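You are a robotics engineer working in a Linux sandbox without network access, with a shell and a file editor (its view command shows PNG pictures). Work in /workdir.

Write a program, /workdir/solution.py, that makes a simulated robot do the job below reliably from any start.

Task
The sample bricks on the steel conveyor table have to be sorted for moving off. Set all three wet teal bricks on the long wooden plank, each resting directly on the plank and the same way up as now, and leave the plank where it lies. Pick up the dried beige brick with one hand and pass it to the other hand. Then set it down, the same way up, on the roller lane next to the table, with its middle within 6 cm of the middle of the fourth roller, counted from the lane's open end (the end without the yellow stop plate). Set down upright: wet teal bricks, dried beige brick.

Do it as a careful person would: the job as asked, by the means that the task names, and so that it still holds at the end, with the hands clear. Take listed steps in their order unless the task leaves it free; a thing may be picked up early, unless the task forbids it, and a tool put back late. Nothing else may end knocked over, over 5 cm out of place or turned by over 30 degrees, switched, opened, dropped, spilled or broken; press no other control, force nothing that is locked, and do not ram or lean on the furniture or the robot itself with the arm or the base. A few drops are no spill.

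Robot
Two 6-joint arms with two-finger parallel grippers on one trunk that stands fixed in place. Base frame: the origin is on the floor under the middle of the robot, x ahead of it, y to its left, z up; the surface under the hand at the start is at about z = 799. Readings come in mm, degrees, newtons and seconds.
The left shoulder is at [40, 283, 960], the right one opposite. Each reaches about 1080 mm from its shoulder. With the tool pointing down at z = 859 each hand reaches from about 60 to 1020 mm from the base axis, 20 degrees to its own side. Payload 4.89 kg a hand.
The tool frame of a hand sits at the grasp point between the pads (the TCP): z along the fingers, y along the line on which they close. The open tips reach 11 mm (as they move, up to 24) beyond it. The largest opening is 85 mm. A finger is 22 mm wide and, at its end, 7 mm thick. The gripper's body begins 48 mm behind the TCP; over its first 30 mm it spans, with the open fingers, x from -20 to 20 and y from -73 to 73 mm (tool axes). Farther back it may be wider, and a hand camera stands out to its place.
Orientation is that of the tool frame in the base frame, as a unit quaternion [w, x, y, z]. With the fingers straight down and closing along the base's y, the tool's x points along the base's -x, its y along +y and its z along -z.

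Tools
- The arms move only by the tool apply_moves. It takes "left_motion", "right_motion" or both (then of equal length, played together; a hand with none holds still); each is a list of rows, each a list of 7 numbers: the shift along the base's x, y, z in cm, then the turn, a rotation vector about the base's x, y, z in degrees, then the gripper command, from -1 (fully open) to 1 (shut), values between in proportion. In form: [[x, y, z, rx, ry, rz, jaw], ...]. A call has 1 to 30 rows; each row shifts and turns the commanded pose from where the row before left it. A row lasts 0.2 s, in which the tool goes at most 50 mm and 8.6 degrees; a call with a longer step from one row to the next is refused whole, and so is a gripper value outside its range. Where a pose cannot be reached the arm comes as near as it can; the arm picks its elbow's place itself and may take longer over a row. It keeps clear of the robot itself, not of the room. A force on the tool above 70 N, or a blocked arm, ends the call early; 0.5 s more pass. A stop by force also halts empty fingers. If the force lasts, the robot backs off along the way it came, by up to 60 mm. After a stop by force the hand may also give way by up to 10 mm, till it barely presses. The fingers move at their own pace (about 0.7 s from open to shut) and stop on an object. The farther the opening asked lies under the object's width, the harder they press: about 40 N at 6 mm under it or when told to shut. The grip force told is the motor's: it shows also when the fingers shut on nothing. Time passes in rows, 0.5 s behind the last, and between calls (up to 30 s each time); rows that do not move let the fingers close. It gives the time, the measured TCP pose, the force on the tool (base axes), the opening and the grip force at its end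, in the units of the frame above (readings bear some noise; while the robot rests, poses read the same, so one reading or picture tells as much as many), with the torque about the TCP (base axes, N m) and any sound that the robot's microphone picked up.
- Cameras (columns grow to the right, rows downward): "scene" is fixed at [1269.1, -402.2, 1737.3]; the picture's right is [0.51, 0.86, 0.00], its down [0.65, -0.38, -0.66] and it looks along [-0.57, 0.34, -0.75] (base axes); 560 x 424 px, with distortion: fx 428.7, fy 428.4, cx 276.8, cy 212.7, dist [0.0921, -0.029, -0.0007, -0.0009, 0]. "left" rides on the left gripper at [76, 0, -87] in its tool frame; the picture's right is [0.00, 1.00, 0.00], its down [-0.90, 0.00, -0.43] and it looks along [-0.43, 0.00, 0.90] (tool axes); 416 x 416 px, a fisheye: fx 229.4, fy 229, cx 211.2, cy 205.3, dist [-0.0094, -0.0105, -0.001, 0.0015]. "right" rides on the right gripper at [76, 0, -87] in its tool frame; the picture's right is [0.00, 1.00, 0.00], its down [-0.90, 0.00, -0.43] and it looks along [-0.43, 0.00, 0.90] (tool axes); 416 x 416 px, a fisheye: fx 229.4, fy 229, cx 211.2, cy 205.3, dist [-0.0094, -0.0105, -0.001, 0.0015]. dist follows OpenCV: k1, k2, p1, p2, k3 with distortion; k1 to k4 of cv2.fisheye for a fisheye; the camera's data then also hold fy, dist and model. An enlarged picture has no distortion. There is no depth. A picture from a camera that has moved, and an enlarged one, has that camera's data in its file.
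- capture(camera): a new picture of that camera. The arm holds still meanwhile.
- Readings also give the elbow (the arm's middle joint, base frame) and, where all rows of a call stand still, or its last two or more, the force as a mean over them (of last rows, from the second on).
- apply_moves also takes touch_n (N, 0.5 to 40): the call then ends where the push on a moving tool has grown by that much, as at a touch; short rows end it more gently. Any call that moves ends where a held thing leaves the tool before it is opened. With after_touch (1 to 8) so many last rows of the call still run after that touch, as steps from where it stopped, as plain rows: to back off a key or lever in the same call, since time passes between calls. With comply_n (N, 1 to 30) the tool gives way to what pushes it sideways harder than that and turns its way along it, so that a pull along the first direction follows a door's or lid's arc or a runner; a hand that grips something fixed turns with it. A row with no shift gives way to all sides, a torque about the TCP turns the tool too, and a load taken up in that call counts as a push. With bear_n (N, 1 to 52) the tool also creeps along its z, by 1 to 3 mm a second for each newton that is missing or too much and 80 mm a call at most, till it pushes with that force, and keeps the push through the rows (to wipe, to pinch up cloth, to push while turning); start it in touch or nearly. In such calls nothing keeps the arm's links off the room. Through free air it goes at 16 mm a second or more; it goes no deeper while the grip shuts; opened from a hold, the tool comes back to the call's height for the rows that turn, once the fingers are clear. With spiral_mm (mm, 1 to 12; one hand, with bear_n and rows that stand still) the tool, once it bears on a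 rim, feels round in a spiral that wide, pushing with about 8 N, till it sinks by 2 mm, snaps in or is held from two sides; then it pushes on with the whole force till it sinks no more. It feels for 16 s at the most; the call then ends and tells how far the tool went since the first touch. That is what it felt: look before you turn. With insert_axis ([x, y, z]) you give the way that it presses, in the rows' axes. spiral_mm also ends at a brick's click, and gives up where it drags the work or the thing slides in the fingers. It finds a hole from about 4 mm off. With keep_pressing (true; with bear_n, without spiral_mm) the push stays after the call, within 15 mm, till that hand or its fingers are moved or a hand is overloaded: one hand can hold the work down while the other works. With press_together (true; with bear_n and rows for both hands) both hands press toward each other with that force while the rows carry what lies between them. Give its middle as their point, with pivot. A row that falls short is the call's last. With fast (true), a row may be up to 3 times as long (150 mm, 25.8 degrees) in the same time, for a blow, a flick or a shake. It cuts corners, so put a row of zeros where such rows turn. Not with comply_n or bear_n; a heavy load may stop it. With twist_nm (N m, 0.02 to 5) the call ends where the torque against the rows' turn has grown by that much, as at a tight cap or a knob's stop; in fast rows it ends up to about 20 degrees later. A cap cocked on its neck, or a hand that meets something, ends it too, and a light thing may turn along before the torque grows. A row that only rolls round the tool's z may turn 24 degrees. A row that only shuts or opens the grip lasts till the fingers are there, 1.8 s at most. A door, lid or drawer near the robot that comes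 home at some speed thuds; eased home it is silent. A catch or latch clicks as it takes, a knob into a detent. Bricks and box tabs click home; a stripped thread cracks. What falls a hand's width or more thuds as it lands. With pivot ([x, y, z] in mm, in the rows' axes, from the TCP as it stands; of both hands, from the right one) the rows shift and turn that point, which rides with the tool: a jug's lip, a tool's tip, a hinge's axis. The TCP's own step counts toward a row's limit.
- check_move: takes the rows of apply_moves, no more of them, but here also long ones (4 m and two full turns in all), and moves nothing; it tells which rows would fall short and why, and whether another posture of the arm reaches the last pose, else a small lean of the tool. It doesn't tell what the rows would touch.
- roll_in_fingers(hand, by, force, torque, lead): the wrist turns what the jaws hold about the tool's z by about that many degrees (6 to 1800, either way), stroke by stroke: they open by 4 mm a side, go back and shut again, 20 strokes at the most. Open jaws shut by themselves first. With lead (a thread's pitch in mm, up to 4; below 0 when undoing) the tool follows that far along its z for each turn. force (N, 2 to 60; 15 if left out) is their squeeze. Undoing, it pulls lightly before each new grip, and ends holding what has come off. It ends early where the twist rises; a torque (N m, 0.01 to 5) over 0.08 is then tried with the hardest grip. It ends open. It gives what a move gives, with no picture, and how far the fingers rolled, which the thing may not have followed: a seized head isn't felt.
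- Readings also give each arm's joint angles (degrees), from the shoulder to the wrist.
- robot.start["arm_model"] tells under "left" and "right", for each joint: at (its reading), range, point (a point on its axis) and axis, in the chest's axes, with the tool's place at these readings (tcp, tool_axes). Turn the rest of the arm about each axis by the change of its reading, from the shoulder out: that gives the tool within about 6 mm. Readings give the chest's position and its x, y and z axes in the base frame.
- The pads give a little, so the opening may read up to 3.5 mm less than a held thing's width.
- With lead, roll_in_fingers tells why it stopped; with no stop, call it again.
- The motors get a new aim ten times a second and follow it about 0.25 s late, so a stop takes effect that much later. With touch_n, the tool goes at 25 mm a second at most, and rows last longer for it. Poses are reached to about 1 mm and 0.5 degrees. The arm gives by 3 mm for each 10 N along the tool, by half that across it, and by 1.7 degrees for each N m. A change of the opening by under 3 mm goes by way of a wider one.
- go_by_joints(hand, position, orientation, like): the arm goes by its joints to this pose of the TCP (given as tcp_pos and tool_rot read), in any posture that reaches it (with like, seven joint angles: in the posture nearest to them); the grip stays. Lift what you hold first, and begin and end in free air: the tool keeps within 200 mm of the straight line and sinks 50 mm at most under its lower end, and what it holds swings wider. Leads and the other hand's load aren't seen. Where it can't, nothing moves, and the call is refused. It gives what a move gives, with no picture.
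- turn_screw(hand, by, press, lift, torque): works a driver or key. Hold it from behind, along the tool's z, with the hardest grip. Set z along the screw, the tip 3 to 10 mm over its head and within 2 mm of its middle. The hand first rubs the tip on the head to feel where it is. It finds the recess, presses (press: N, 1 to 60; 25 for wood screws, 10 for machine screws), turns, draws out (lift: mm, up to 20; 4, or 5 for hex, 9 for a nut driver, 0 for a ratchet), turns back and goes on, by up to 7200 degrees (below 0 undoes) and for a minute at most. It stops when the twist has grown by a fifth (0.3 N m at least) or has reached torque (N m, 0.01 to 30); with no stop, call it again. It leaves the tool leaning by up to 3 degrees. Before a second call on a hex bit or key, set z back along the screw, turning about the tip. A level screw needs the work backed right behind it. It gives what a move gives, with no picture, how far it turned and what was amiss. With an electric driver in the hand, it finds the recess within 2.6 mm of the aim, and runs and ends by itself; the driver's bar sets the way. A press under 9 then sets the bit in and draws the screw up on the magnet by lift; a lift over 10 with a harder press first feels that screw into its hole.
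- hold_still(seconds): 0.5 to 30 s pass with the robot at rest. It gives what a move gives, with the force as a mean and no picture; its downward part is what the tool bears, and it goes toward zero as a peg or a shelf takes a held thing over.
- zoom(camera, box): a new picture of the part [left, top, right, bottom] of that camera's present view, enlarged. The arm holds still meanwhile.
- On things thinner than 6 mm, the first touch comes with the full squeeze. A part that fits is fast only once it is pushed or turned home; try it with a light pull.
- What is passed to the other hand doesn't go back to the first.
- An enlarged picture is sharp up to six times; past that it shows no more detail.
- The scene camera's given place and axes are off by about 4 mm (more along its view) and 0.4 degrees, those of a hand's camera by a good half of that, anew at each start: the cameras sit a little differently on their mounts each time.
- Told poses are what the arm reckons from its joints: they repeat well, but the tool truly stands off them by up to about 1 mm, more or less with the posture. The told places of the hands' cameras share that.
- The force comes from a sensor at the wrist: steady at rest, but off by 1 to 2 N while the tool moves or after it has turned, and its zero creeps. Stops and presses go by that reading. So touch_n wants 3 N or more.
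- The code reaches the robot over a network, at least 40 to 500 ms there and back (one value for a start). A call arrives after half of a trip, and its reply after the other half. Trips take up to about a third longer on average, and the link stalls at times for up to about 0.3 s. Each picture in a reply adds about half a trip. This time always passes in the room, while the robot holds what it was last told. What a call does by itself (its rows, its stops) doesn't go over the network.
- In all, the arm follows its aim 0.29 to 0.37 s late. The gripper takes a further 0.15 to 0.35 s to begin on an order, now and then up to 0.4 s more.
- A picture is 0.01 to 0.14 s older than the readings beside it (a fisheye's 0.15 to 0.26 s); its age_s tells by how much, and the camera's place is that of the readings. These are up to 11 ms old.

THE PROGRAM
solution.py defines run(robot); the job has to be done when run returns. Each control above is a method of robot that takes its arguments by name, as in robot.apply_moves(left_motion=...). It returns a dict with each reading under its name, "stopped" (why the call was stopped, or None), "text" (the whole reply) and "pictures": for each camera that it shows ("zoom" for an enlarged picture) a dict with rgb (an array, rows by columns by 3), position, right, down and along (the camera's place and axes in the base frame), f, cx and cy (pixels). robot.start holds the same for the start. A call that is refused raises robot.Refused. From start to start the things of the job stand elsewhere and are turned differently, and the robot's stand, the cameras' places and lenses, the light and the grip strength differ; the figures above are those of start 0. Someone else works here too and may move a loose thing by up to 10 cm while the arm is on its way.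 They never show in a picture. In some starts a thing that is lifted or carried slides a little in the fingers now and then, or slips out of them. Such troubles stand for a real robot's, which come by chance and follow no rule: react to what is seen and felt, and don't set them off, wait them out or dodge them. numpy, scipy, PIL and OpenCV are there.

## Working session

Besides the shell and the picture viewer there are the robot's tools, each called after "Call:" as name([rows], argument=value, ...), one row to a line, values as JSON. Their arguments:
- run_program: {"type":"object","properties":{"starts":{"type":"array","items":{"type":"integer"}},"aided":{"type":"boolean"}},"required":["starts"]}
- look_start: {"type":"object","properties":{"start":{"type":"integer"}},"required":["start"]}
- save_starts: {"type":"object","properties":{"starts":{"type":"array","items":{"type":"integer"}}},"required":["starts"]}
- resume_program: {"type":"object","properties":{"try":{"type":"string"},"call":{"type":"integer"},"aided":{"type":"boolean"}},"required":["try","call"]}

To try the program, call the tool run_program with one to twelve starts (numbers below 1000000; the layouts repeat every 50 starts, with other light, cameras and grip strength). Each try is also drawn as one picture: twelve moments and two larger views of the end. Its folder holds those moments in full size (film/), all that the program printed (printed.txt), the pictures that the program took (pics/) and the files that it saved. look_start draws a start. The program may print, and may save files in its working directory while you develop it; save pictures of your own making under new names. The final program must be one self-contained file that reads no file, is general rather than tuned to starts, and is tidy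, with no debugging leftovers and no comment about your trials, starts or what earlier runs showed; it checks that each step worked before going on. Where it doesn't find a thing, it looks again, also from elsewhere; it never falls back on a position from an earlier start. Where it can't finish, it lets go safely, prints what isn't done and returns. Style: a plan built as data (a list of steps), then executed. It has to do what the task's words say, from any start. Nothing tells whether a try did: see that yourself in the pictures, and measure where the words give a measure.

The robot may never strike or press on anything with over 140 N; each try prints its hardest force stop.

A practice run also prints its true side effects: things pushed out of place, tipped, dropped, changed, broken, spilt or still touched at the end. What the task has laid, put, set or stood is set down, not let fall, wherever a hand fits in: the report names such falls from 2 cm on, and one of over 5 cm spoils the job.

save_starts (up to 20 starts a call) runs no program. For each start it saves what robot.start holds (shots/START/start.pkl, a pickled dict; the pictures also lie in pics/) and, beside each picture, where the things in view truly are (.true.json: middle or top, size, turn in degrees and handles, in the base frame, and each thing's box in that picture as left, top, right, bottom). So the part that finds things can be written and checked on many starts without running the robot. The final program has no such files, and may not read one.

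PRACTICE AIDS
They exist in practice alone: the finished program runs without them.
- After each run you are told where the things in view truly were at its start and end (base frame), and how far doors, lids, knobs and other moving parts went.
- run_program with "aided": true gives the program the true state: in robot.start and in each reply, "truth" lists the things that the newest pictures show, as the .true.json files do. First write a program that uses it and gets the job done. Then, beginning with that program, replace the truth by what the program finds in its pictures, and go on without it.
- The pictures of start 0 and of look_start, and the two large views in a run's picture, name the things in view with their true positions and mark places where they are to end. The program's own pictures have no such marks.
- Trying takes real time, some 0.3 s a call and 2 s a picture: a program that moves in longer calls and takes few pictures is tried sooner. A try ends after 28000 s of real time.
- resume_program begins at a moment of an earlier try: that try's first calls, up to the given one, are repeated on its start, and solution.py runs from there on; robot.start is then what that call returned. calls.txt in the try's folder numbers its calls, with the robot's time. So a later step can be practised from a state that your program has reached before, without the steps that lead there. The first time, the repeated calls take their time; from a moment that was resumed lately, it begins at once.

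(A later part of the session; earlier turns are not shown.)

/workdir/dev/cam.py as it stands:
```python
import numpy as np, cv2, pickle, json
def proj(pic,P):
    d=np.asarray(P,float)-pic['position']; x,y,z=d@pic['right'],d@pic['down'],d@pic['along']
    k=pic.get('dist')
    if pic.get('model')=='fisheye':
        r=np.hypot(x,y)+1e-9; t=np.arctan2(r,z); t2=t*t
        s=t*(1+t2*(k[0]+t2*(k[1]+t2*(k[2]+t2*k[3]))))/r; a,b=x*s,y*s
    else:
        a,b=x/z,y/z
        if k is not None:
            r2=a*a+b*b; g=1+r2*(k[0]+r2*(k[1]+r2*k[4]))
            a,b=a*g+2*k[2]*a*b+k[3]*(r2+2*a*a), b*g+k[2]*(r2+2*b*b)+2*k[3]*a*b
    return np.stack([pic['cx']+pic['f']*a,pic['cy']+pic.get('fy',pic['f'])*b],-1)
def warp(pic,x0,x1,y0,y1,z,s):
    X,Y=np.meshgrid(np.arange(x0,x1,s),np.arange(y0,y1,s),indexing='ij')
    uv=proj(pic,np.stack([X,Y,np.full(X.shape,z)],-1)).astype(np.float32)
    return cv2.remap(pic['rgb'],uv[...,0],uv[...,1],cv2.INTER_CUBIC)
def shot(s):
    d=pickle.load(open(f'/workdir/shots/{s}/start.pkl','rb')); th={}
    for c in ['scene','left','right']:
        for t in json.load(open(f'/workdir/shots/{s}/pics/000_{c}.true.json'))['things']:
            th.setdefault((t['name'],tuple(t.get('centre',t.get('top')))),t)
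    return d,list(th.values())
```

View /workdir/start0/pics/000_scene.png

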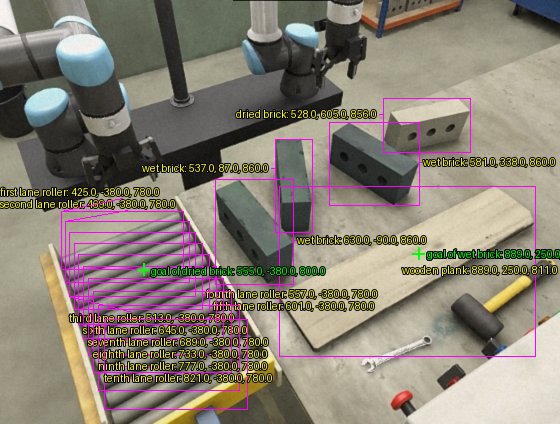

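```bash
mkdir -p /workdir/parts; cd /workdir; cat > parts/1_geometry.py <<'E'
import itertools
import math
from collections import namedtuple

import cv2
import numpy as np
from scipy.optimize import least_squares
from scipy.sparse import coo_matrix
from scipy.sparse.csgraph import dijkstra
from scipy.spatial.transform import Rotation

# Lengths are in mm, angles in degrees, forces in N; all in the base frame.
TABLE = 800.0
WET = np.array([254.0, 76.0, 120.0])
DRY = np.array([239.0, 71.0, 113.0])
PLANK = np.array([160.0, 740.0, 22.0])
ROLLER_RADIUS, ROLLER_PITCH, ROLLER_LENGTH = 20.0, 44.0, 330.0
RAIL_TOP = TABLE + 30
SIDE = {"left": 1, "right": -1}
OPEN, SHUT = -1.0, 1.0
FINGERS_DOWN = Rotation.from_euler("y", 180, degrees=True)


class Trouble(Exception):
    """A step did not work out."""


# ---------------------------------------------------------------- geometry
# A pose is [x, y, z, yaw, roll, pitch]. A hand with all angles at zero points
# down with its camera toward the robot. A footprint is [x, y, yaw, length, width].

def turn(pose):
    return Rotation.from_euler("ZXY", np.asarray(pose, float)[..., 3:6], degrees=True)


def wrap(angle, half=180):
    return (angle + half) % (2 * half) - half


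def unit(angle):
    return np.stack([np.cos(np.radians(angle)), np.sin(np.radians(angle))], -1)


def columns(*parts):
    return np.stack(np.broadcast_arrays(*parts), -1).astype(float)


def lifted(pose, by):
    return np.asarray(pose, float) + [0, 0, by, 0, 0, 0]


def strip(rear, yaw, start, end, width):
    """The footprint that runs from start to end along yaw, counted from the point rear."""
    middle = rear + unit(yaw) * np.asarray((start + end) / 2)[..., None]
    return columns(middle[..., 0], middle[..., 1], yaw, end - start, width)


def gap(a, b):
    """The clear distance between footprints; below zero where they overlap."""
    apart = a[..., :2] - b[..., :2]
    cos, sin = np.moveaxis(np.abs(unit(a[..., 2] - b[..., 2])), -1, 0)
    gaps = []
    for own, other in ((a, b), (b, a)):
        for i, (p, q) in enumerate(((cos, sin), (sin, cos))):
            extent = own[..., 3 + i] + other[..., 3] * p + other[..., 4] * q
            gaps.append(np.abs((apart * unit(own[..., 2] + 90 * i)).sum(-1)) - extent / 2)
    return np.max(np.broadcast_arrays(*gaps), 0)


def spare_reach(hand, pose):
    """How far the arm is from full stretch at a pose; below zero if it cannot take it."""
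    pose = np.asarray(pose, float)
    fingers = (turn(pose) * FINGERS_DOWN).apply([0, 0, 1])
    wrist = pose[..., :3] - 242 * fingers - [60, 420 * SIDE[hand], 960]
    radius = np.maximum(np.hypot(wrist[..., 0], wrist[..., 1]), 135)
    pan = np.arctan2(wrist[..., 1], wrist[..., 0]) + SIDE[hand] * np.arcsin(134 / radius)
    normal = columns(-np.sin(pan), np.cos(pan), 0)
    link = np.cross(fingers, normal)
    sine = np.linalg.norm(link, axis=-1)
    wrist = wrist - 100 * link / sine[..., None]
    stretch = np.linalg.norm(wrist - normal * (wrist * normal).sum(-1)[..., None], axis=-1)
    twist_ok = (np.abs(pose[..., 3] - np.degrees(pan)) < 160) & (np.abs(pose[..., 3]) < 172)
    return np.where((sine > 0.35) & twist_ok & (stretch > 250), 817 - stretch, -1000.0)


class Thing(namedtuple("Thing", "size x y yaw base")):
    """An upright box: its size, the place of its middle, its turn and the height of its underside."""

    @property
    def xy(self):
        return np.array([self.x, self.y])

    @property
    def footprint(self):
        return np.array([self.x, self.y, self.yaw, *self.size[:2]])

    def facing(self, yaw):
        """The same box, with that one of its two headings that is nearer to yaw."""
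        return self._replace(yaw=yaw + wrap(self.yaw - yaw, 90))

    def rear(self):
        return self.xy - unit(self.yaw) * self.size[0] / 2


class Grip(namedtuple("Grip", "along height lean")):
    """A hold on a brick: the TCP's place from the rear bottom edge, and the fingers' lean toward the front."""

    def pose(self, rear, yaw, tilt, base=TABLE):
        """The hand's pose while the brick's front is raised by tilt about its rear bottom edge."""
        cos, sin = np.moveaxis(unit(tilt), -1, 0)
        xy = rear + unit(yaw) * np.asarray(self.along * cos - self.height * sin)[..., None]
        z = base + self.along * sin + self.height * cos
        return columns(xy[..., 0], xy[..., 1], z, yaw, 0, -tilt - self.lean)

E
cat > parts/2_planner.py <<'E'

# ---------------------------------------------------------------- routes
# The fingers cannot bear a wet brick's whole weight. So the hand lifts only its
# front and wheels it like a barrow: straight on, or round its rear bottom edge.

TRAVEL_TILT = 14.0
LIP_CLEARANCE = 9.0
SLOT_PITCH = 124.0
Haul = namedtuple("Haul", "cost brick route grip overhang lean end")


class Routes:
    """The cheapest ways for a brick's rear edge over a lattice of places and headings."""

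    CELL = 12.0
    STEPS = np.array(sorted(
        (v for v in itertools.product(range(-4, 5), repeat=2) if math.gcd(*v) == 1),
        key=lambda v: math.atan2(v[1], v[0])))

    def __init__(self, brick, tilt, blocks, kerbs, area):
        """Blocks are in the whole brick's way, kerbs only in the way of its low end."""
        self.brick, self.tilt, self.blocks, self.kerbs, self.area = brick, tilt, blocks, kerbs, area
        axes = np.array([unit(brick.yaw), unit(brick.yaw + 90)]) * self.CELL
        corners = np.array(list(itertools.product(*np.transpose(area)))) - brick.rear()
        cells = corners @ np.linalg.inv(axes)
        low = np.floor(np.minimum(cells.min(0), 0)).astype(int)
        high = np.ceil(np.maximum(cells.max(0), 0)).astype(int)
        turns = np.degrees(np.arctan2(self.STEPS[:, 1], self.STEPS[:, 0]))
        i, j, k = np.meshgrid(*map(np.arange, low, high + 1), np.arange(len(turns)), indexing="ij")
        xy = brick.rear() + columns(i, j) @ axes
        self.nodes = columns(xy[..., 0], xy[..., 1], brick.yaw + turns[k]).reshape(-1, 3)
        room = np.full(len(self.nodes), -1.0)
        start = np.ravel_multi_index((*-low, np.argmin(np.abs(turns))), i.shape)
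        inside = np.all((self.nodes[:, :2] >= area[0]) & (self.nodes[:, :2] <= area[1]), 1)
        inside &= np.abs(self.nodes[:, 2]) < 150
        room[inside] = self.room(self.nodes[inside])
        room[start] = max(room[start], 0)
        toll = np.where(room >= 0, 1 + 2 * np.clip(1 - room / 25, 0, 1), np.inf)

        index = np.arange(i.size).reshape(i.shape)
        edges = []
        for n, (di, dj) in enumerate(self.STEPS):
            here = index[max(0, -di):i.shape[0] - max(0, di), max(0, -dj):i.shape[1] - max(0, dj), n].ravel()
            there = here + (di * i.shape[1] + dj) * i.shape[2]
            edges.append((here, there, self.CELL * math.hypot(di, dj)))
            if n:
                edges.append((index[..., n - 1].ravel(), index[..., n].ravel(), 4 * (turns[n] - turns[n - 1])))
        a, b, cost = map(np.concatenate, zip(*((a, b, (toll[a] + toll[b]) / 2 * d) for a, b, d in edges)))
        free = np.isfinite(cost)
        graph = coo_matrix((cost[free], (a[free], b[free])), shape=(i.size, i.size)).tocsr()
        self.cost, self.before = dijkstra(graph, False, start, True)

    def room(self, nodes):
        """The clearance to spare. Near the start a brick may stay as close to a thing as it stood."""
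        start = np.r_[self.brick.rear(), self.brick.yaw]
        length, width, height = self.brick.size
        back = -height * np.sin(np.radians(self.tilt))
        low_end = (PLANK[2] + LIP_CLEARANCE) / np.tan(np.radians(self.tilt))
        away = np.linalg.norm((nodes - start) * [1, 1, 3], axis=-1)
        room = np.full(away.shape, 99.0)
        for others, span, margin in ((self.blocks, (back, length), 20), (self.kerbs, (-6, low_end), 8)):
            shape = strip(nodes[..., :2], nodes[..., 2], *span, width)
            for other in others:
                at_start = gap(strip(start[:2], start[2], *span, width), other)
                room = np.minimum(room, gap(shape, other) - np.minimum(margin, at_start - 2 + 0.05 * away))
        return room

    def to(self, node):
        """The corners of the way to a node."""
        way = []
        while node >= 0:
            way.insert(0, self.nodes[node])
            node = self.before[node]
        turning = [a[2] != b[2] for a, b in zip(way, way[1:])]
        corners = [way[n] for n in range(1, len(turning)) if turning[n] != turning[n - 1]]
        return np.array([way[0], *corners, way[-1]])


def fine(route):
    """A route with points close enough together for the hand to follow its arcs."""
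    points = [route[0]]
    for a, b in zip(route, route[1:]):
        points.extend(np.linspace(a, b, 2 + int(np.abs((b - a) / [40, 40, 4]).max()))[1:])
    return np.array(points)


def lip_distance(plank, xy):
    """How far a point lies before the plank's near edge."""
    return (plank.xy - xy) @ unit(plank.yaw) - PLANK[0] / 2


def ramp(plank, rear, grip, overhang):
    """The hand's poses that pull a brick, its front rising, up to the plank's near edge."""
    short = np.linspace(max(lip_distance(plank, rear), overhang), overhang, 25)
    tilt = np.maximum(TRAVEL_TILT, np.degrees(np.arctan2(PLANK[2] + LIP_CLEARANCE, 0.6 * short + 0.4 * overhang)))
    places = rear + unit(plank.yaw) * (lip_distance(plank, rear) - short)[:, None]
    return grip.pose(places, plank.yaw, tilt)


def rock_down(plank, rear, grip, overhang, lean):
    """The hand's poses that lay a brick on the plank's edge and rock it down flat, ending with that lean."""
    lip = rear + unit(plank.yaw) * lip_distance(plank, rear)
    tilt = np.linspace(np.degrees(np.arctan2(PLANK[2], overhang)), 0, 7)
    back, down = (np.hypot(PLANK[2], overhang) * unit(tilt)).T
    poses = grip.pose(lip - unit(plank.yaw) * back[:, None], plank.yaw, tilt, TABLE + PLANK[2] - down)
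    poses[:, 5] = -np.linspace(max(tilt[0], min(lean, tilt[0] + 5)), lean, len(poses))
    return poses


# Ways to hold and land a brick, from the easiest on the fingers to the farthest reaching:
# the grip's distance from the brick's middle, the overhang left, and the hand's last lean.
LANDINGS = ((85, 66, 0), (85, 66, 12), (85, 66, 22), (72, 72, 26), (60, 82, 28))


def hauls(brick, plank, blocks, kerbs, area):
    """The cheapest haul of a brick, front first, to each free place across the plank."""
    routes = Routes(brick, TRAVEL_TILT, blocks, kerbs + [plank.footprint], area)
    nodes = np.flatnonzero(np.isfinite(routes.cost) & (np.abs(routes.nodes[:, 2] - plank.yaw) < 7.5))
    rear = routes.nodes[nodes, :2]
    short = lip_distance(plank, rear)
    place = (rear - plank.xy) @ unit(plank.yaw + 90)
    lane = strip(rear, plank.yaw, -30, short + PLANK[0] + 30, WET[1])
    room = np.min([gap(lane, other) for other in blocks], 0)
    cost = routes.cost[nodes] + short * (1 + 2 * np.clip(1 - (room - 20) / 25, 0, 1))
    cost += 4 * np.abs(routes.nodes[nodes, 2] - plank.yaw)
    usable = (short > 90) & (np.abs(place) < PLANK[1] / 2 - WET[1] / 2 - 30) & (room > 12)
    usable &= routes.room(columns(rear[:, 0], rear[:, 1], plank.yaw)) >= 0
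    found, tried = [], set()
    for n in sorted(np.flatnonzero(usable), key=cost.__getitem__):
        if place[n] // 20 in tried:
            continue
        tried.add(place[n] // 20)
        route = np.vstack([routes.to(nodes[n]), [*rear[n], plank.yaw]])
        way = fine(route)
        for rank, (offset, overhang, lean) in enumerate(LANDINGS):
            grip = Grip(WET[0] / 2 + offset, WET[2] - 22, 0)
            poses = np.vstack([
                grip.pose(brick.rear(), brick.yaw, 0), grip.pose(way[:, :2], way[:, 2], TRAVEL_TILT),
                ramp(plank, rear[n], grip, overhang), rock_down(plank, rear[n], grip, overhang, lean)])
            if spare_reach("left", poses).min() > 16:
                middle = rear[n] + unit(plank.yaw) * (short[n] - np.hypot(PLANK[2], overhang) + WET[0] / 2)
                end = Thing(WET, *middle, plank.yaw, TABLE + PLANK[2])
                found.append(Haul(cost[n] + 25 * rank ** 2, brick, route, grip, overhang, lean, end))
                break
    return found


def plan_hauls(waiting, loaded, plank, blocks, kerbs, area):
    """Hauls, in their order, that bring as many of the waiting bricks onto the plank as can be."""
    options = []
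    for brick in waiting:
        others = [b.footprint for b in waiting + loaded if b is not brick]
        for yaw in {wrap(brick.yaw), wrap(brick.yaw + 180)}:
            if abs(yaw) < 140:
                options += [(haul, brick) for haul in
                            hauls(brick._replace(yaw=yaw), plank, blocks + others, kerbs, area)]
    options = [(haul, brick) for haul, brick in options
               if all(np.linalg.norm(haul.end.xy - b.xy) >= SLOT_PITCH for b in loaded)]
    best, tried = [], []
    for haul, brick in sorted(options, key=lambda option: option[0].cost):
        if any(brick is b and np.linalg.norm(haul.end.xy - xy) < 50 for b, xy in tried):
            continue
        tried.append((brick, haul.end.xy))
        rest = [b for b in waiting if b is not brick]
        plan = [haul] + plan_hauls(rest, loaded + [haul.end], plank, blocks, kerbs, area)
        best = max(best, plan, key=len)
        if len(best) == len(waiting) or len(tried) == 6:
            break
    return best

E
cat > dev/plantest2.py <<'E'
import sys,time; sys.path.insert(0,'dev')
exec(open('parts/1_geometry.py').read()+open('parts/2_planner.py').read())
from cam import shot
np.set_printoptions(precision=0,suppress=True,linewidth=200)
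def corners(t):
    return np.array([t.xy+a*unit(t.yaw)*t.size[0]/2+b*unit(t.yaw+90)*t.size[1]/2 for a in(-1,1) for b in(-1,1)])
def layout(s):
    d,tr=shot(s)
    f=lambda n,sz:[Thing(sz,*t['centre'][:2],wrap(t['yaw'],90),TABLE) for t in tr if t['name']==n]
    r4=[t for t in tr if t['name']=='fourth lane roller'][0]['centre']
    return f('wet brick',WET),f('dried brick',DRY)[0],f('wooden plank',PLANK)[0],r4
def plan(wet,dry,plank,r4):
    C=np.vstack([corners(t) for t in wet+[dry,plank]]); area=np.array([C.min(0)-3,C.max(0)])
    lane=np.array([r4[0]+70,r4[1],0,540,360])
    return plan_hauls(wet,[],plank,[dry.footprint,lane],[],area)
if __name__=='__main__':
  for s in range(30):
    t0=time.time(); L=layout(s); P=plan(*L)
    print(s,len(P),[f"c{p.cost:.0f} {p.brick.xy} {p.brick.yaw:.0f}->{p.end.y-L[2].y:.0f} n{len(p.route)} l{p.lean}" for p in P],'%.1fs'%(time.time()-t0))
E
python3 dev/plantest2.py
```

```text
0 3 ['c437 [581. 338.] 13->59 n3 l12', 'c518 [537.  87.] -27->-105 n3 l12', 'c853 [630. -90.] 3->-302 n6 l28'] 1.4s
1 3 ['c308 [535. 350.] 0->50 n3 l0', 'c367 [549. 188.] -20->-83 n5 l0', 'c446 [535. -10.] 0->-298 n5 l12'] 0.9s
2 3 ['c575 [589. 255.] -16->-203 n8 l0', 'c757 [587. 424.] 0->-61 n6 l0', 'c4489 [672. -43.] 19->83 n29 l0'] 3.3s
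3 3 ['c446 [631. 475.] 29->55 n5 l12', 'c580 [683. 216.] 79->-288 n3 l22', 'c2583 [696. -64.] -10->-157 n22 l12'] 1.5s
4 3 ['c303 [574. 579.] 0->141 n3 l0', 'c307 [570. 308.] 0->-130 n3 l0', 'c629 [553. -41.] -70->-301 n5 l0'] 1.9s
5 3 ['c573 [611. 358.] -23->108 n3 l22', 'c655 [634. 122.] -12->-152 n3 l26', 'c2074 [730. -70.] -6->-22 n6 l28'] 1.5s
6 3 ['c318 [565. 268.] -4->-216 n3 l0', 'c375 [577. 571.] -24->130 n3 l0', 'c1303 [572. 107.] 20->-92 n10 l0'] 1.4s
7 3 ['c369 [655. 131.] -20->-179 n3 l12', 'c436 [614. 381.] 34->1 n8 l0', 'c3747 [621. -67.] 14->146 n25 l12'] 1.2s
8 3 ['c480 [576.  74.] 55->-259 n5 l12', 'c446 [570. 287.] 0->25 n5 l0', 'c471 [547. 475.] -48->301 n7 l0'] 1.9s
9 3 ['c1000 [721. 218.] 2->27 n8 l26', 'c3262 [693.  92.] -3->161 n16 l26', 'c1491 [728. -10.] 0->-154 n12 l28'] 2.8s
10 3 ['c351 [539. 183.] -14->-94 n3 l0', 'c363 [523.   5.] 5->-302 n3 l12', 'c422 [535. 445.] -38->215 n3 l0'] 1.0s
11 3 ['c427 [641. 384.] -15->50 n3 l12', 'c764 [663. 170.] 0->-175 n5 l22', 'c1064 [615.  -1.] -46->-302 n6 l28'] 2.0s
12 3 ['c293 [588. 240.] 1->-159 n3 l0', 'c423 [548. 416.] 24->-33 n3 l0', 'c630 [613.  13.] -61->-301 n6 l12'] 1.5s
13 3 ['c440 [641. 312.] 31->4 n4 l12', 'c721 [620. 131.] 0->-130 n3 l12', 'c739 [604.  24.] -5->-260 n6 l26'] 1.0s
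14 3 ['c303 [559. 364.] -3->-1 n3 l0', 'c409 [551. 561.] 38->141 n7 l0', 'c623 [578. 143.] -89->-127 n6 l0'] 1.5s
15 3 ['c382 [593. 281.] 5->7 n3 l12', 'c426 [621. 109.] -22->-121 n6 l12', 'c834 [642. -59.] 6->-301 n6 l26'] 1.0s
16 3 ['c323 [570. 359.] 0->42 n3 l0', 'c611 [502.  78.] -26->-242 n6 l12', 'c1676 [553. -98.] 12->-100 n9 l0'] 1.4s
17 2 ['c339 [508.  33.] -5->-173 n3 l0', 'c369 [515. 287.] -13->99 n3 l0'] 5.5s
18 3 ['c318 [563. 588.] -1->110 n3 l0', 'c360 [594. 200.] -9->-262 n4 l0', 'c391 [548. 373.] 16->-119 n4 l0'] 1.3s
19 3 ['c424 [553. 464.] -24->161 n4 l0', 'c482 [601. 214.] 51->-183 n6 l0', 'c1540 [570.  37.] 0->-58 n16 l0'] 1.1s
20 3 ['c427 [571. 460.] 14->128 n5 l0', 'c378 [547. 305.] -16->-0 n4 l0', 'c529 [585.  -9.] -72->-181 n4 l0'] 1.8s
21 3 ['c307 [570. 228.] 0->-130 n3 l0', 'c342 [602. 373.] 11->5 n4 l0', 'c1016 [551.  12.] 47->-299 n14 l12'] 1.5s
22 3 ['c282 [570. 295.] 0->-104 n3 l0', 'c1022 [611. 516.] -88->222 n8 l0', 'c1484 [580.   8.] 50->-299 n13 l0'] 2.1s
23 3 ['c394 [738. 524.] -5->185 n3 l22', 'c428 [700. 281.] 4->-78 n3 l22', 'c729 [736.  55.] -14->-264 n3 l28'] 1.3s
24 3 ['c432 [554. 323.] -32->164 n3 l0', 'c464 [584.  81.] 7->-125 n5 l12', 'c633 [596. -60.] 16->-295 n4 l22'] 1.2s
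25 3 ['c502 [509. -72.] -3->-253 n3 l12', 'c412 [498.  69.] 22->-128 n6 l0', 'c1468 [642. 369.] -87->179 n10 l0'] 1.4s
26 3 ['c570 [627. 492.] -50->298 n5 l12', 'c609 [605. 154.] 23->-108 n4 l22', 'c803 [646. -37.] -23->-237 n3 l28'] 1.5s
27 3 ['c483 [570. 254.] 0->50 n3 l0', 'c860 [606.  47.] 31->-138 n13 l12', 'c1231 [ 594. -133.] 12->-301 n8 l26'] 1.7s
28 3 ['c345 [505. 218.] -6->61 n3 l0', 'c290 [549.  98.] -3->-65 n3 l0', 'c400 [531. -82.] -8->-234 n3 l12'] 0.9s
29 3 ['c413 [517. 174.] -17->-150 n3 l0', 'c473 [504. 474.] 26->56 n3 l0', 'c591 [579. -44.] -75->-274 n3 l0'] 2.0s
```

```bash
cd /workdir; python3 - <<'E'
s=open('parts/2_planner.py').read()
s=s[:s.index('def plan_hauls')]
s=s.replace('"cost brick route grip overhang lean end"','"cost brick route grip overhang lean place end"')
s=s.replace('brick, route, grip, overhang, lean, end))','brick, route, grip, overhang, lean, place[n], end))')
s+='''def plan_hauls(waiting, loaded, plank, blocks, area):
    """Hauls, in their order, that bring as many of the waiting bricks onto the plank as can be."""

    def choices(n, others):
        headings = [wrap(waiting[n].yaw + half) for half in (0, 180)]
        return [haul for yaw in headings if abs(yaw) < 140 for haul in
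                hauls(waiting[n]._replace(yaw=yaw), plank, blocks + [b.footprint for b in others], area)]

    def is_free(haul, taken):
        return all(abs(haul.place - place) >= SLOT_PITCH for place in taken)

    def outlook(rest, taken):
        """What the rest would cost if no other brick stood in their way."""
        if not rest:
            return 0
        return min((haul.cost + outlook(rest[1:], taken + [haul.place])
                    for haul in unhindered[rest[0]] if is_free(haul, taken)), default=GIVEN_UP * len(rest))

    def search(rest, standing):
        taken = [(b.xy - plank.xy) @ unit(plank.yaw + 90) for b in standing]
        options = []
        for n in rest:
            others = [m for m in rest if m != n]
            options += [(haul.cost + outlook(others, taken + [haul.place]), haul, others)
                        for haul in choices(n, standing + [waiting[m] for m in others]) if is_free(haul, taken)]
        best, tried = (GIVEN_UP * len(rest), []), []
        for bound, haul, others in sorted(options, key=lambda option: option[0]):
            if bound > 0.85 * best[0] and best[1] or len(tried) == 4:
                break
            if not any(others == o and abs(haul.place - place) < 70 for o, place in tried):
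                tried.append((others, haul.place))
                cost, plan = search(others, standing + [haul.end])
                best = min(best, (haul.cost + cost, [haul] + plan), key=lambda result: result[0])
        return best

    unhindered = [choices(n, loaded) for n in range(len(waiting))] if len(waiting) > 1 else None
    return search(list(range(len(waiting))), loaded)[1]

'''
s=s.replace('def hauls(brick, plank, blocks, kerbs, area):','def hauls(brick, plank, blocks, area):').replace('blocks, kerbs + [plank.footprint], area','blocks, [plank.footprint], area')
s=s.replace('SLOT_PITCH = 124.0\n','SLOT_PITCH = 124.0\nGIVEN_UP = 1e4\n')
open('parts/2_planner.py','w').write(s)
E
sed -i 's/\[dry.footprint,lane\],\[\],area/[dry.footprint,lane],area/' dev/plantest2.py; python3 dev/plantest2.py
```

```text
0 3 ['c437 [581. 338.] 13->59 n3 l12', 'c518 [537.  87.] -27->-105 n3 l12', 'c853 [630. -90.] 3->-302 n6 l28'] 1.9s
1 3 ['c308 [535. 350.] 0->50 n3 l0', 'c367 [549. 188.] -20->-83 n5 l0', 'c446 [535. -10.] 0->-298 n5 l12'] 1.2s
2 3 ['c971 [587. 424.] 0->71 n9 l0', 'c834 [589. 255.] -16->-59 n6 l0', 'c1495 [672. -43.] 19->-300 n14 l0'] 4.2s
3 3 ['c446 [631. 475.] 29->55 n5 l12', 'c945 [683. 216.] -101->-90 n12 l12', 'c1106 [696. -64.] -10->-301 n10 l22'] 2.4s
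4 3 ['c303 [574. 579.] 0->141 n3 l0', 'c629 [553. -41.] -70->-301 n5 l0', 'c307 [570. 308.] 0->-130 n3 l0'] 2.1s
5 3 ['c573 [611. 358.] -23->108 n3 l22', 'c763 [634. 122.] -12->-77 n9 l22', 'c1550 [730. -70.] -6->-235 n12 l28'] 2.2s
6 3 ['c375 [577. 571.] -24->130 n3 l0', 'c622 [565. 268.] -4->-154 n7 l0', 'c932 [572. 107.] 20->-300 n8 l0'] 1.7s
7 3 ['c466 [655. 131.] -20->-159 n5 l12', 'c436 [614. 381.] 34->1 n8 l0', 'c1340 [621. -67.] 14->-299 n14 l22'] 2.1s
8 3 ['c480 [576.  74.] 55->-259 n5 l12', 'c504 [547. 475.] -48->301 n7 l0', 'c297 [570. 287.] 0->51 n3 l0'] 2.5s
9 3 ['c1588 [721. 218.] 2->120 n12 l26', 'c1028 [693.  92.] -3->-151 n5 l28', 'c1905 [728. -10.] 0->-22 n6 l26'] 2.1s
10 3 ['c422 [535. 445.] -38->215 n3 l0', 'c363 [523.   5.] 5->-302 n3 l12', 'c351 [539. 183.] -14->-94 n3 l0'] 1.5s
11 3 ['c427 [641. 384.] -15->50 n3 l12', 'c818 [663. 170.] 0->-152 n7 l22', 'c779 [615.  -1.] -46->-277 n3 l26'] 2.7s
12 3 ['c577 [613.  13.] -61->-299 n6 l12', 'c423 [548. 416.] 24->-33 n3 l0', 'c293 [588. 240.] 1->-159 n3 l0'] 1.7s
13 3 ['c450 [641. 312.] 31->41 n4 l12', 'c946 [604.  24.] -5->-258 n5 l26', 'c332 [620. 131.] 0->-130 n3 l12'] 1.3s
14 3 ['c303 [559. 364.] -3->-1 n3 l0', 'c409 [551. 561.] 38->141 n7 l0', 'c623 [578. 143.] -89->-127 n6 l0'] 2.0s
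15 3 ['c382 [593. 281.] 5->7 n3 l12', 'c426 [621. 109.] -22->-121 n6 l12', 'c834 [642. -59.] 6->-301 n6 l26'] 1.3s
16 3 ['c323 [570. 359.] 0->42 n3 l0', 'c561 [502.  78.] -26->-160 n5 l0', 'c1287 [553. -98.] 12->-299 n9 l22'] 2.3s
17 2 ['c339 [508.  33.] -5->-173 n3 l0', 'c369 [515. 287.] -13->99 n3 l0'] 1.4s
18 3 ['c318 [563. 588.] -1->110 n3 l0', 'c391 [548. 373.] 16->-119 n4 l0', 'c358 [594. 200.] -9->-262 n4 l0'] 1.6s
19 3 ['c424 [553. 464.] -24->161 n4 l0', 'c486 [601. 214.] 51->-174 n6 l0', 'c542 [570.  37.] 0->-298 n6 l12'] 1.6s
20 3 ['c529 [585.  -9.] -72->-181 n4 l0', 'c427 [571. 460.] 14->128 n5 l0', 'c379 [547. 305.] -16->-0 n4 l0'] 2.0s
21 3 ['c307 [570. 228.] 0->-130 n3 l0', 'c342 [602. 373.] 11->5 n4 l0', 'c1016 [551.  12.] 47->-299 n14 l12'] 2.4s
22 3 ['c282 [570. 295.] 0->-104 n3 l0', 'c1022 [611. 516.] -88->222 n8 l0', 'c1484 [580.   8.] 50->-299 n13 l0'] 3.2s
23 3 ['c729 [736.  55.] -14->-264 n3 l28', 'c394 [738. 524.] -5->185 n3 l22', 'c428 [700. 281.] 4->-78 n3 l22'] 1.7s
24 3 ['c432 [554. 323.] -32->164 n3 l0', 'c543 [596. -60.] 16->-291 n4 l22', 'c345 [584.  81.] 7->-160 n3 l12'] 1.4s
25 3 ['c502 [509. -72.] -3->-253 n3 l12', 'c412 [498.  69.] 22->-128 n6 l0', 'c1468 [642. 369.] -87->179 n10 l0'] 2.6s
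26 3 ['c570 [627. 492.] -50->298 n5 l12', 'c614 [605. 154.] 23->-80 n4 l22', 'c703 [646. -37.] -23->-220 n5 l26'] 2.3s
27 3 ['c483 [570. 254.] 0->50 n3 l0', 'c1249 [ 594. -133.] 12->-298 n8 l26', 'c741 [606.  47.] 31->-156 n8 l12'] 1.8s
28 3 ['c345 [505. 218.] -6->61 n3 l0', 'c400 [531. -82.] -8->-234 n3 l12', 'c290 [549.  98.] -3->-65 n3 l0'] 1.2s
29 3 ['c473 [504. 474.] 26->56 n3 l0', 'c449 [517. 174.] -17->-138 n4 l0', 'c533 [579. -44.] -75->-263 n4 l0'] 2.3s
```

```bash
cd /workdir; python3 - <<'E'
s=open('parts/2_planner.py').read()
s=s.replace('''    def __init__(self, brick, tilt, blocks, kerbs, area):
        """Blocks are in the whole brick's way, kerbs only in the way of its low end."""
        self.brick, self.tilt, self.blocks, self.kerbs, self.area = brick, tilt, blocks, kerbs, area
''','''    def __init__(self, brick, obstacles, area):
        self.brick, self.obstacles = brick, obstacles
''')
a=s.index('        length, width, height = self.brick.size'); b=s.index('        return room\n')
s=s[:a]+'''        away = np.linalg.norm((nodes - start) * [1, 1, 3], axis=-1)
        slope = np.tan(np.radians(TRAVEL_TILT))
        room = np.full(away.shape, 99.0)
        for other in self.obstacles:
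            height = other.top - TABLE
            span = -min(height, WET[2]) * slope, min((height + LIP_CLEARANCE) / slope, WET[0])
            at_start = gap(strip(start[:2], start[2], *span, WET[1]), other.footprint)
            margin = np.minimum(20 if height > 60 else 8, at_start - 2 + 0.04 * away)
            shape = strip(nodes[..., :2], nodes[..., 2], *span, WET[1])
            room = np.minimum(room, gap(shape, other.footprint) - margin)
'''+s[b:]
s=s.replace('Routes(brick, TRAVEL_TILT, blocks, [plank.footprint], area)','Routes(brick, blocks + [plank], area)')
s=s.replace('gap(lane, other) for other in blocks','gap(lane, other.footprint) for other in blocks')
s=s.replace('blocks + [b.footprint for b in others]','blocks + others')
open('parts/2_planner.py','w').write(s)
s=open('parts/1_geometry.py').read()
s=s.replace('''    @property
    def footprint''','''    @property
    def top(self):
        return self.base + self.size[2]

    @property
    def footprint''')
open('parts/1_geometry.py','w').write(s)
s=open('dev/plantest2.py').read()
s=s.replace("lane=np.array([r4[0]+70,r4[1],0,540,360])","lane=Thing(np.array([540,360,30.]),r4[0]+70,r4[1],0,TABLE)").replace('dry.footprint','dry')
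open('dev/plantest2.py','w').write(s)
E
cat > dev/plantest3.py <<'E'
import sys; sys.path.insert(0,'dev')
from plantest2 import *
rng=np.random.default_rng(0); bad=0; n=0; costs=[]
for rep in range(3):
  for s in range(30):
    wet,dry,plank,r4=layout(s); C=np.vstack([corners(t) for t in wet+[dry]]); xmin=r4[0]-200
    lane=Thing(np.array([540,360,30.]),r4[0]+70,r4[1],0,TABLE)
    for k in range(200):
        i=rng.integers(3); d=unit(rng.uniform(0,360))*rng.uniform(40,100); w=wet[i]._replace(x=wet[i].x+d[0],y=wet[i].y+d[1],yaw=wet[i].yaw+rng.uniform(-15,15))
        if all(gap(w.footprint,o.footprint)>(22 if o.size[2]>50 else 8) for o in wet[:i]+wet[i+1:]+[dry,plank,lane]) and corners(w)[:,0].min()>xmin: wet[i]=w; break
    P=plan(wet,dry,plank,r4); n+=1; costs.append(max(p.cost for p in P) if P else 0)
    if len(P)<3: bad+=1; print(s,len(P),[(w.xy,round(w.yaw)) for w in wet],plank.xy,r4)
print(bad,n,np.percentile(costs,[50,75,90,100]))
E
python3 dev/plantest2.py | cut -c1-170 | sed -n '3p;10p;18p;22,23p'; python3 dev/plantest3.py
```

```text
2 3 ['c1031 [589. 255.] -16->-260 n10 l0', 'c971 [587. 424.] 0->71 n9 l0', 'c1690 [672. -43.] 19->-118 n10 l0'] 4.7s
9 3 ['c1589 [721. 218.] 2->120 n12 l26', 'c1026 [693.  92.] -3->-151 n5 l28', 'c1905 [728. -10.] 0->-22 n6 l26'] 1.8s
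17 3 ['c369 [515. 287.] -13->99 n3 l0', 'c928 [508.  33.] -5->-79 n10 l0', 'c553 [520. -93.] 0->-274 n5 l12'] 3.3s
21 3 ['c307 [570. 228.] 0->-130 n3 l0', 'c342 [602. 373.] 11->5 n4 l0', 'c793 [551.  12.] -133->-289 n6 l12'] 1.8s
22 3 ['c282 [570. 295.] 0->-104 n3 l0', 'c923 [580.   8.] -130->-257 n6 l0', 'c1019 [611. 516.] -88->222 n8 l0'] 2.7s
0 90 [ 740. 1125. 1426. 2127.]
```

```bash
cd /workdir; cat > parts/3_arms.py <<'E'

# ---------------------------------------------------------------- arms

class Arms:
    """Moves the hands through poses and keeps their newest readings."""

    GIVE = np.array([0.15, 0.15, 0.3])

    def __init__(self, robot):
        self.robot = robot
        self.readings = dict(robot.start)
        self.jaw = dict.fromkeys(SIDE, OPEN)

    def pose(self, hand):
        w, x, y, z = self.readings[f"{hand}_tool_rot"]
        angles = (Rotation.from_quat([x, y, z, w]) * FINGERS_DOWN.inv()).as_euler("ZXY", degrees=True)
        return np.r_[self.readings[f"{hand}_tcp_pos"], angles]

    def force(self, hand):
        return np.array(self.readings[f"{hand}_wrist_force"])

    def load(self, hand):
        return -self.force(hand)[2]

    def width(self, hand):
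        return self.readings[f"{hand}_grip_width"]

    def send(self, rows, **options):
        motions = {f"{hand}_motion": np.c_[steps, np.full(len(steps), self.jaw[hand])].tolist()
                   for hand, steps in rows.items()}
        self.readings.update(self.robot.apply_moves(**motions, **options))
        return self.readings["stopped"]

    def move(self, paths, speed=40.0, **options):
        """Takes hands through their poses at so many mm a row, starting and stopping softly."""
        paths = {hand: np.vstack([self.pose(hand), path]) for hand, path in paths.items()}
        steps = [np.diff(path, axis=0) for path in paths.values()]
        lengths = np.max([np.maximum(np.linalg.norm(s[:, :3], axis=1), 5.5 * np.linalg.norm(s[:, 3:], axis=1))
                          for s in steps], 0)
        marks = np.r_[0, np.cumsum(lengths + 1e-6)]
        calls = math.ceil(marks[-1] / speed / 27)
        count = math.ceil(marks[-1] / speed / calls) + 2
        pace = np.minimum(3, np.minimum(np.arange(count) + 1, count - np.arange(count)))
        for call in range(calls):
            progress = (call + np.r_[0, np.cumsum(pace)] / pace.sum()) * marks[-1] / calls
            rows = {}
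            for hand, path in paths.items():
                poses = columns(*(np.interp(progress, marks, column) for column in path.T))
                turns = turn(poses[1:]) * turn(poses[:-1]).inv()
                rows[hand] = np.c_[np.diff(poses[:, :3], axis=0) / 10, turns.as_rotvec(degrees=True)]
            stopped = self.send(rows, **options)
            if stopped:
                raise Trouble(stopped)

    def set_jaw(self, hand, value):
        self.jaw[hand] = value
        self.send({hand: np.zeros((2, 6))})

    def relax(self, hand, rounds=5):
        """Gives way to the force on a hand until what it holds rests on something else."""
        for _ in range(rounds):
            force = self.force(hand)
            if np.linalg.norm(force) < 4:
                break
            self.move({hand: [self.pose(hand) + np.r_[force * self.GIVE, 0, 0, 0]]}, speed=3)
        return abs(self.load(hand)) < 8

    def release(self, hand):
        """Opens the fingers and draws them off along their own line."""
        self.set_jaw(hand, OPEN)
        self.move({hand: [backed(self.pose(hand), 50)]}, speed=15)

    def travel(self, goals):
        """Takes empty hands to their goals, above everything on the table."""
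        paths = {}
        for hand, goal in goals.items():
            ends = self.pose(hand), np.asarray(goal, float)
            paths[hand] = [*(lifted(end, max(0, CLEAR_HEIGHT - end[2])) for end in ends), goal]
        self.move(paths)

E
python3 - <<'E'
s=open('/workdir/parts/1_geometry.py').read()
s=s.replace('''def strip(''','''def backed(pose, by):
    return pose + np.r_[turn(pose).apply([0, 0, by]), 0, 0, 0]


def strip(''')
s=s.replace('RAIL_TOP = TABLE + 30\n','RAIL_TOP = TABLE + 30\nCLEAR_HEIGHT = TABLE + 220\n')
s=s.replace('''    def rear(self):''','''    def corners(self):
        signs = np.array([[-1, -1], [1, -1], [1, 1], [-1, 1]])
        return self.xy + signs * self.size[:2] / 2 @ unit(self.yaw + np.array([0, 90]))

    def rear(self):''')
open('/workdir/parts/1_geometry.py','w').write(s)
E
cat > parts/5_steps.py <<'E'

# ---------------------------------------------------------------- the job
# The dried brick is gripped beside its middle, so that there is room for both hands. The
# fingers point at its middle, and it is carried tilted so that it hangs straight below them.

HANG_TILT = 27.0
HANG_LENGTH = 43.0
CARRY_GAP = 22.0


def hang_pose(xy, yaw, tilt, lowest):
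    """The hand's pose on the dried brick, whose end under the camera is raised by tilt."""
    height = lowest + np.abs(unit(tilt)) @ [DRY[2], DRY[0]] / 2
    return backed(np.array([*xy, height, yaw, 0, tilt - HANG_TILT]), HANG_LENGTH)


class Job:
    def __init__(self, robot):
        self.arms = Arms(robot)
        self.eyes = Eyes(robot, self.arms)
        self.scene = None
        self.area = None

    def look_over(self):
        self.scene = self.eyes.survey()
        corners = np.vstack([thing.corners() for thing in (*self.scene.wet, self.scene.dry, self.scene.plank)])
        known = corners if self.area is None else np.vstack([corners, self.area])
        self.area = np.array([known.min(0), known.max(0)])

    def take_hold(self, hand, brick, pose_on):
        """Closes a hand on a standing brick, looking at it twice on the way. Returns the brick as last seen."""
        arms = self.arms
        for height in (130, 45):
            goal = backed(pose_on(brick), height)
            arms.travel({hand: goal}) if height > 100 else arms.move({hand: [goal]})
            seen = self.eyes.check_brick(hand, brick)
            if np.linalg.norm(seen.xy - brick.xy) > 15 or abs(seen.yaw - brick.yaw) > 6:
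                raise Trouble("the brick has been moved")
            brick = seen
        arms.move({hand: [backed(pose_on(brick), 32), pose_on(brick)]}, speed=5, touch_n=7)
        self.close_on(hand, brick.size)
        return brick

    def close_on(self, hand, size):
        self.arms.set_jaw(hand, SHUT)
        if abs(self.arms.width(hand) - size[1]) > 5:
            raise Trouble("the fingers did not close on the brick")

    def require_load(self, hand, least):
        if self.arms.load(hand) < least:
            raise Trouble("the brick no longer hangs in the hand")

    def load_wet_brick(self, count):
        """Wheels one more wet brick onto the plank, unless that many stand on it already."""
        scene, arms, hand = self.scene, self.arms, "left"
        loaded = [brick for brick in scene.wet if brick.base > TABLE]
        if len(loaded) >= count:
            return
        waiting = [brick for brick in scene.wet if brick.base == TABLE]
        plan = plan_hauls(waiting, loaded, scene.plank, [scene.dry, scene.lane], self.area + [[-3], [0]])
        if not plan:
            raise Trouble("no way leads to a free place on the plank")
        haul, grip = plan[0], plan[0].grip
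        brick = self.take_hold(hand, haul.brick, lambda b: grip.pose(b.rear(), b.yaw, 0))

        tilts = np.linspace(0, TRAVEL_TILT, 5)
        arms.move({hand: [lifted(grip.pose(brick.rear(), brick.yaw, t), min(t, 5)) for t in tilts]}, speed=7)
        self.require_load(hand, 12)
        way = fine(haul.route + np.r_[brick.rear() - haul.route[0, :2], 0])
        arms.move({hand: grip.pose(way[:, :2], way[:, 2], TRAVEL_TILT)}, speed=14)
        self.require_load(hand, 12)

        plank, rear = self.eyes.check_plank(hand, scene.plank), way[-1, :2]
        arms.move({hand: ramp(plank, rear, grip, haul.overhang)}, speed=12)
        self.require_load(hand, 12)
        arms.move({hand: rock_down(plank, rear, grip, haul.overhang, haul.lean)}, speed=7)
        arms.relax(hand)
        arms.release(hand)
        self.look_over()
        if sum(brick.base > TABLE for brick in self.scene.wet) <= len(loaded):
            raise Trouble("the brick does not stand on the plank")

    def lift_dried_brick(self, hand):
        arms, brick = self.arms, self.scene.dry
        wanted = -90 if hand == "left" else 0
        options = []
        for yaw in (wrap(brick.yaw), wrap(brick.yaw + 180)):
            poses = [hang_pose(brick.xy, yaw, 0, TABLE), hang_pose(brick.xy, yaw, HANG_TILT, TABLE + CARRY_GAP)]
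            camera = strip(brick.xy, yaw, -170, 0, 80)
            if spare_reach(hand, poses + [backed(poses[0], 130)]).min() > 16:
                crowded = min(gap(camera, other.footprint) for other in self.scene.wet) < 10
                options.append((crowded, abs(yaw - wanted), yaw))
        if not options:
            raise Trouble("the dried brick is out of reach")
        brick = self.take_hold(hand, brick._replace(yaw=min(options)[2]), lambda b: hang_pose(b.xy, b.yaw, 0, TABLE))
        rise = [hang_pose(brick.xy, brick.yaw, t, TABLE + min(t, 6)) for t in np.linspace(0, HANG_TILT, 7)]
        arms.move({hand: rise}, speed=6)
        arms.move({hand: [hang_pose(brick.xy, brick.yaw, HANG_TILT, TABLE + CARRY_GAP)]}, speed=3)
        self.require_load(hand, 25)

    def bring_to_other_hand(self):
        arms, scene = self.arms, self.scene
        limit = min(thing.corners()[:, 0].min() for thing in (*scene.wet, scene.plank)) - 165
        x, y, _, yaw = arms.pose("left")[:4]
        meeting = min(limit, 560), scene.lane.y + 400
        way = [(min(x, limit), y, yaw), (*meeting, -90)]
        arms.move({"left": [hang_pose(p[:2], p[2], HANG_TILT, TABLE + CARRY_GAP) for p in way]}, speed=12)
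        self.require_load("left", 25)

    def pass_dried_brick(self):
        arms = self.arms
        middle = backed(arms.pose("left"), -HANG_LENGTH)
        take = backed(np.r_[middle[:3], middle[3] + 180, 0, -2 * HANG_TILT], HANG_LENGTH)
        arms.travel({"right": backed(take, 130)})
        arms.move({"right": [backed(take, 50)]})
        middle = self.eyes.check_held("right", np.r_[middle[:5], HANG_TILT])
        take = backed(np.r_[middle[:3], middle[3] + 180, -middle[4], -middle[5] - HANG_TILT], HANG_LENGTH)
        arms.move({"right": [backed(take, 35), take]}, speed=5, touch_n=6)
        self.close_on("right", DRY)

        axis = turn(middle).apply([0, 1, 0])
        swings = Rotation.from_rotvec(np.linspace(0, take[5], 13)[:, None] * axis, degrees=True)
        paths = {}
        for hand in SIDE:
            pose = arms.pose(hand)
            paths[hand] = np.c_[middle[:3] + swings.apply(pose[:3] - middle[:3]),
                                (swings * turn(pose)).as_euler("ZXY", degrees=True)]
        arms.move(paths, speed=14)
        arms.relax("left")
        self.require_load("right", 18)
        arms.release("left")
        arms.move({"left": [backed(arms.pose("left"), 80), PARK["left"]]})
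        self.require_load("right", 25)

    def set_on_lane(self):
        arms, hand = self.arms, "right"
        goal, over = self.scene.roller, RAIL_TOP + CARRY_GAP
        x, y, _, yaw = arms.pose(hand)[:4]
        beside = x, min(y, goal[1] + 340)
        arms.move({hand: [hang_pose((x, y), yaw, HANG_TILT, TABLE + CARRY_GAP), hang_pose(beside, 0, HANG_TILT, TABLE + CARRY_GAP)]}, speed=12)
        arms.move({hand: [hang_pose(beside, 0, HANG_TILT, over)]}, speed=3)
        self.require_load(hand, 25)
        toe = goal + [DRY[0] / 2 + 4, 0]

        def toe_down(tilt, lowest):
            return hang_pose(toe - [unit(tilt) @ [DRY[0], -DRY[2]] / 2, 0], 0, tilt, lowest)

        arms.move({hand: [toe_down(HANG_TILT, over)]}, speed=12)
        self.require_load(hand, 25)
        self.eyes.check_held(hand, np.r_[backed(arms.pose(hand), -HANG_LENGTH)[:5], HANG_TILT])
        arms.move({hand: [toe_down(HANG_TILT, TABLE + 2)]}, speed=4)
        arms.move({hand: [toe_down(t, TABLE + 2) for t in np.linspace(HANG_TILT, 0, 7)]}, speed=6)
        arms.relax(hand)
        arms.release(hand)
        self.look_over()

    def let_go(self):
        """Sets down whatever a hand still holds, and takes the hands clear."""
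        for hand in SIDE:
            if self.arms.jaw[hand] == SHUT:
                self.arms.relax(hand, rounds=25)
            self.arms.release(hand)


Step = namedtuple("Step", "what action arguments redo_from")

PLAN = [
    Step("find the bricks, the plank and the lane", Job.look_over, (), 0),
    Step("set the first wet brick on the plank", Job.load_wet_brick, (1,), 0),
    Step("set the second wet brick on the plank", Job.load_wet_brick, (2,), 0),
    Step("set the third wet brick on the plank", Job.load_wet_brick, (3,), 0),
    Step("pick up the dried brick with the left hand", Job.lift_dried_brick, ("left",), 0),
    Step("bring the dried brick to the right hand", Job.bring_to_other_hand, (), 0),
    Step("pass the dried brick to the right hand", Job.pass_dried_brick, (), 0),
    Step("set the dried brick on the lane", Job.set_on_lane, (), 0),
]


def run(robot):
    job, at, troubles = Job(robot), 0, 0
    while at < len(PLAN):
        step = PLAN[at]
        try:
            step.action(job, *step.arguments)
            at += 1
        except (Trouble, robot.Refused) as trouble:
            print(f"Could not {step.what}: {trouble}")
            job.let_go()
            troubles += 1
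            if troubles > 3:
                print("Not done:", "; ".join(s.what for s in PLAN[at:]))
                return
            at = step.redo_from
E
cat > parts/4_eyes_truth.py <<'E'
Scene = namedtuple("Scene", "wet dry plank lane roller")
PARK = {"left": [520, 450, 1250, 0, 0, 0], "right": [380, -450, 1200, 0, 0, 0]}
class Eyes:
    def __init__(s, robot, arms): s.robot, s.arms, s.first = robot, arms, True
    def look(s, cam, tag): return shoot(s.robot, s.arms, cam, tag)['truth']
    def things(s, tr, name, size):
        out = []
        for t in tr:
            if t['name'] == name and not any(np.linalg.norm(o.xy - t['centre'][:2]) < 20 for o in out):
                base = TABLE + 22 if size is WET and abs(t['centre'][2] - 882) < 3 and t['tilt'] < 2 else TABLE
                out.append(Thing(size, *map(float, t['centre'][:2]), float(wrap(t['yaw'], 90)), base))
        return out
    def survey(s):
        s.arms.travel({'left': [640, 150, 1270, 20, 0, 0], 'right': [560, -350, 1200, 0, 0, 0]})
        tr = s.look('left', 'survey') + s.look('right', 'survey')
        s.arms.travel({'left': [640, 600, 1270, -20, 0, 0], 'right': PARK['right']})
        tr = s.look('left', 'survey') + s.look('scene', 'survey') + tr
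        r4 = np.array([t for t in tr if t['name'] == 'fourth lane roller'][0]['centre'][:2], float)
        print('   survey', sorted({(t['name'][:3], *t['centre'], t['yaw'], t['tilt']) for t in tr if 'brick' in t['name'] or 'plank' in t['name']}), r4)
        return Scene(s.things(tr, 'wet brick', WET), s.things(tr, 'dried brick', DRY)[0], s.things(tr, 'wooden plank', PLANK)[0],
                     Thing(np.array([540, 360, 30.]), r4[0] + 70, r4[1], 0, TABLE), r4)
    def check_brick(s, hand, brick):
        tr = s.look(hand, 'check')
        return min(s.things(tr, 'wet brick' if brick.size is WET else 'dried brick', brick.size), key=lambda t: np.linalg.norm(t.xy - brick.xy)).facing(brick.yaw)
    def check_plank(s, hand, plank):
        tr = s.look(hand, 'plank') + s.look('scene', 'plank')
        return s.things(tr, 'wooden plank', PLANK)[0]
    def check_held(s, hand, middle):
        tr = s.look(hand, 'held') + s.look('scene', 'held')
        t = [t for t in tr if t['name'] == 'dried brick'][0]
        print('   held', t['centre'] - middle[:3], t['yaw'], t['tilt'], middle)
        return np.r_[t['centre'], middle[3:5], t['tilt']]
E
cat > parts/9_dev.py <<'E'


# ---- development hooks
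import pickle, sys
np.set_printoptions(precision=1, suppress=True, linewidth=220)
LOG = []
def shoot(robot, arms, cam, tag):
    rep = robot.capture(camera=cam)
    LOG.append(dict(tag=tag, cam=cam, pic=rep['pictures'][cam], truth=rep.get('truth'), pose={h: arms.pose(h) for h in SIDE}, t=arms.readings['time_s'], width={h: arms.width(h) for h in SIDE}))
    return rep
_send = Arms.send
def send(self, rows, **options):
    out = _send(self, rows, **options); l = self.readings
    f = sys._getframe(1)
    while f.f_code.co_name in ('move', 'set_jaw', 'travel'): f = f.f_back
    for h in SIDE:
        if self.jaw[h] == SHUT or (out and h in rows):
            p = self.pose(h); txt = ''
            tr = [t for t in l.get('truth') or [] if 'brick' in t['name']]
            if tr:
                t = min(tr, key=lambda t: np.linalg.norm(t['centre'] - p[:3]))
                txt = f"| {t['centre']} y{t['yaw']} t{t['tilt']} in {turn(p).inv().apply(t['centre'] - p[:3])}"
            print(f"{l['time_s']:.0f} {f.f_code.co_name[:9]}:{f.f_lineno} {h[0]}", p, 'F', self.force(h), 'M', np.round(turn(p).inv().apply(l[h + '_moment']), 2).tolist(), 'w', l[h + '_grip_width'], 'g', l[h + '_grasp_force'], txt, (out or '')[:100])
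    return out
Arms.send = send
_run = run
def run(robot):
    try: _run(robot)
    finally: pickle.dump(dict(start=robot.start, log=LOG), open('log.pkl', 'wb'))
E
cat > dev/build.sh <<'E'
cd /workdir/parts
case $1 in
 truth) cat 1_geometry.py 2_planner.py 3_arms.py 4_eyes_truth.py 5_steps.py 9_dev.py;;
 dev) cat 0_head.py 1_geometry.py 2_planner.py 3_arms.py 4_eyes.py 5_steps.py 9_dev.py;;
 final) cat 0_head.py 1_geometry.py 2_planner.py 3_arms.py 4_eyes.py 5_steps.py;;
esac > ../solution.py
python3 -c "import sys; sys.path.insert(0,'..'); import solution"
E
sh dev/build.sh truth
```

```text
(no output)
```

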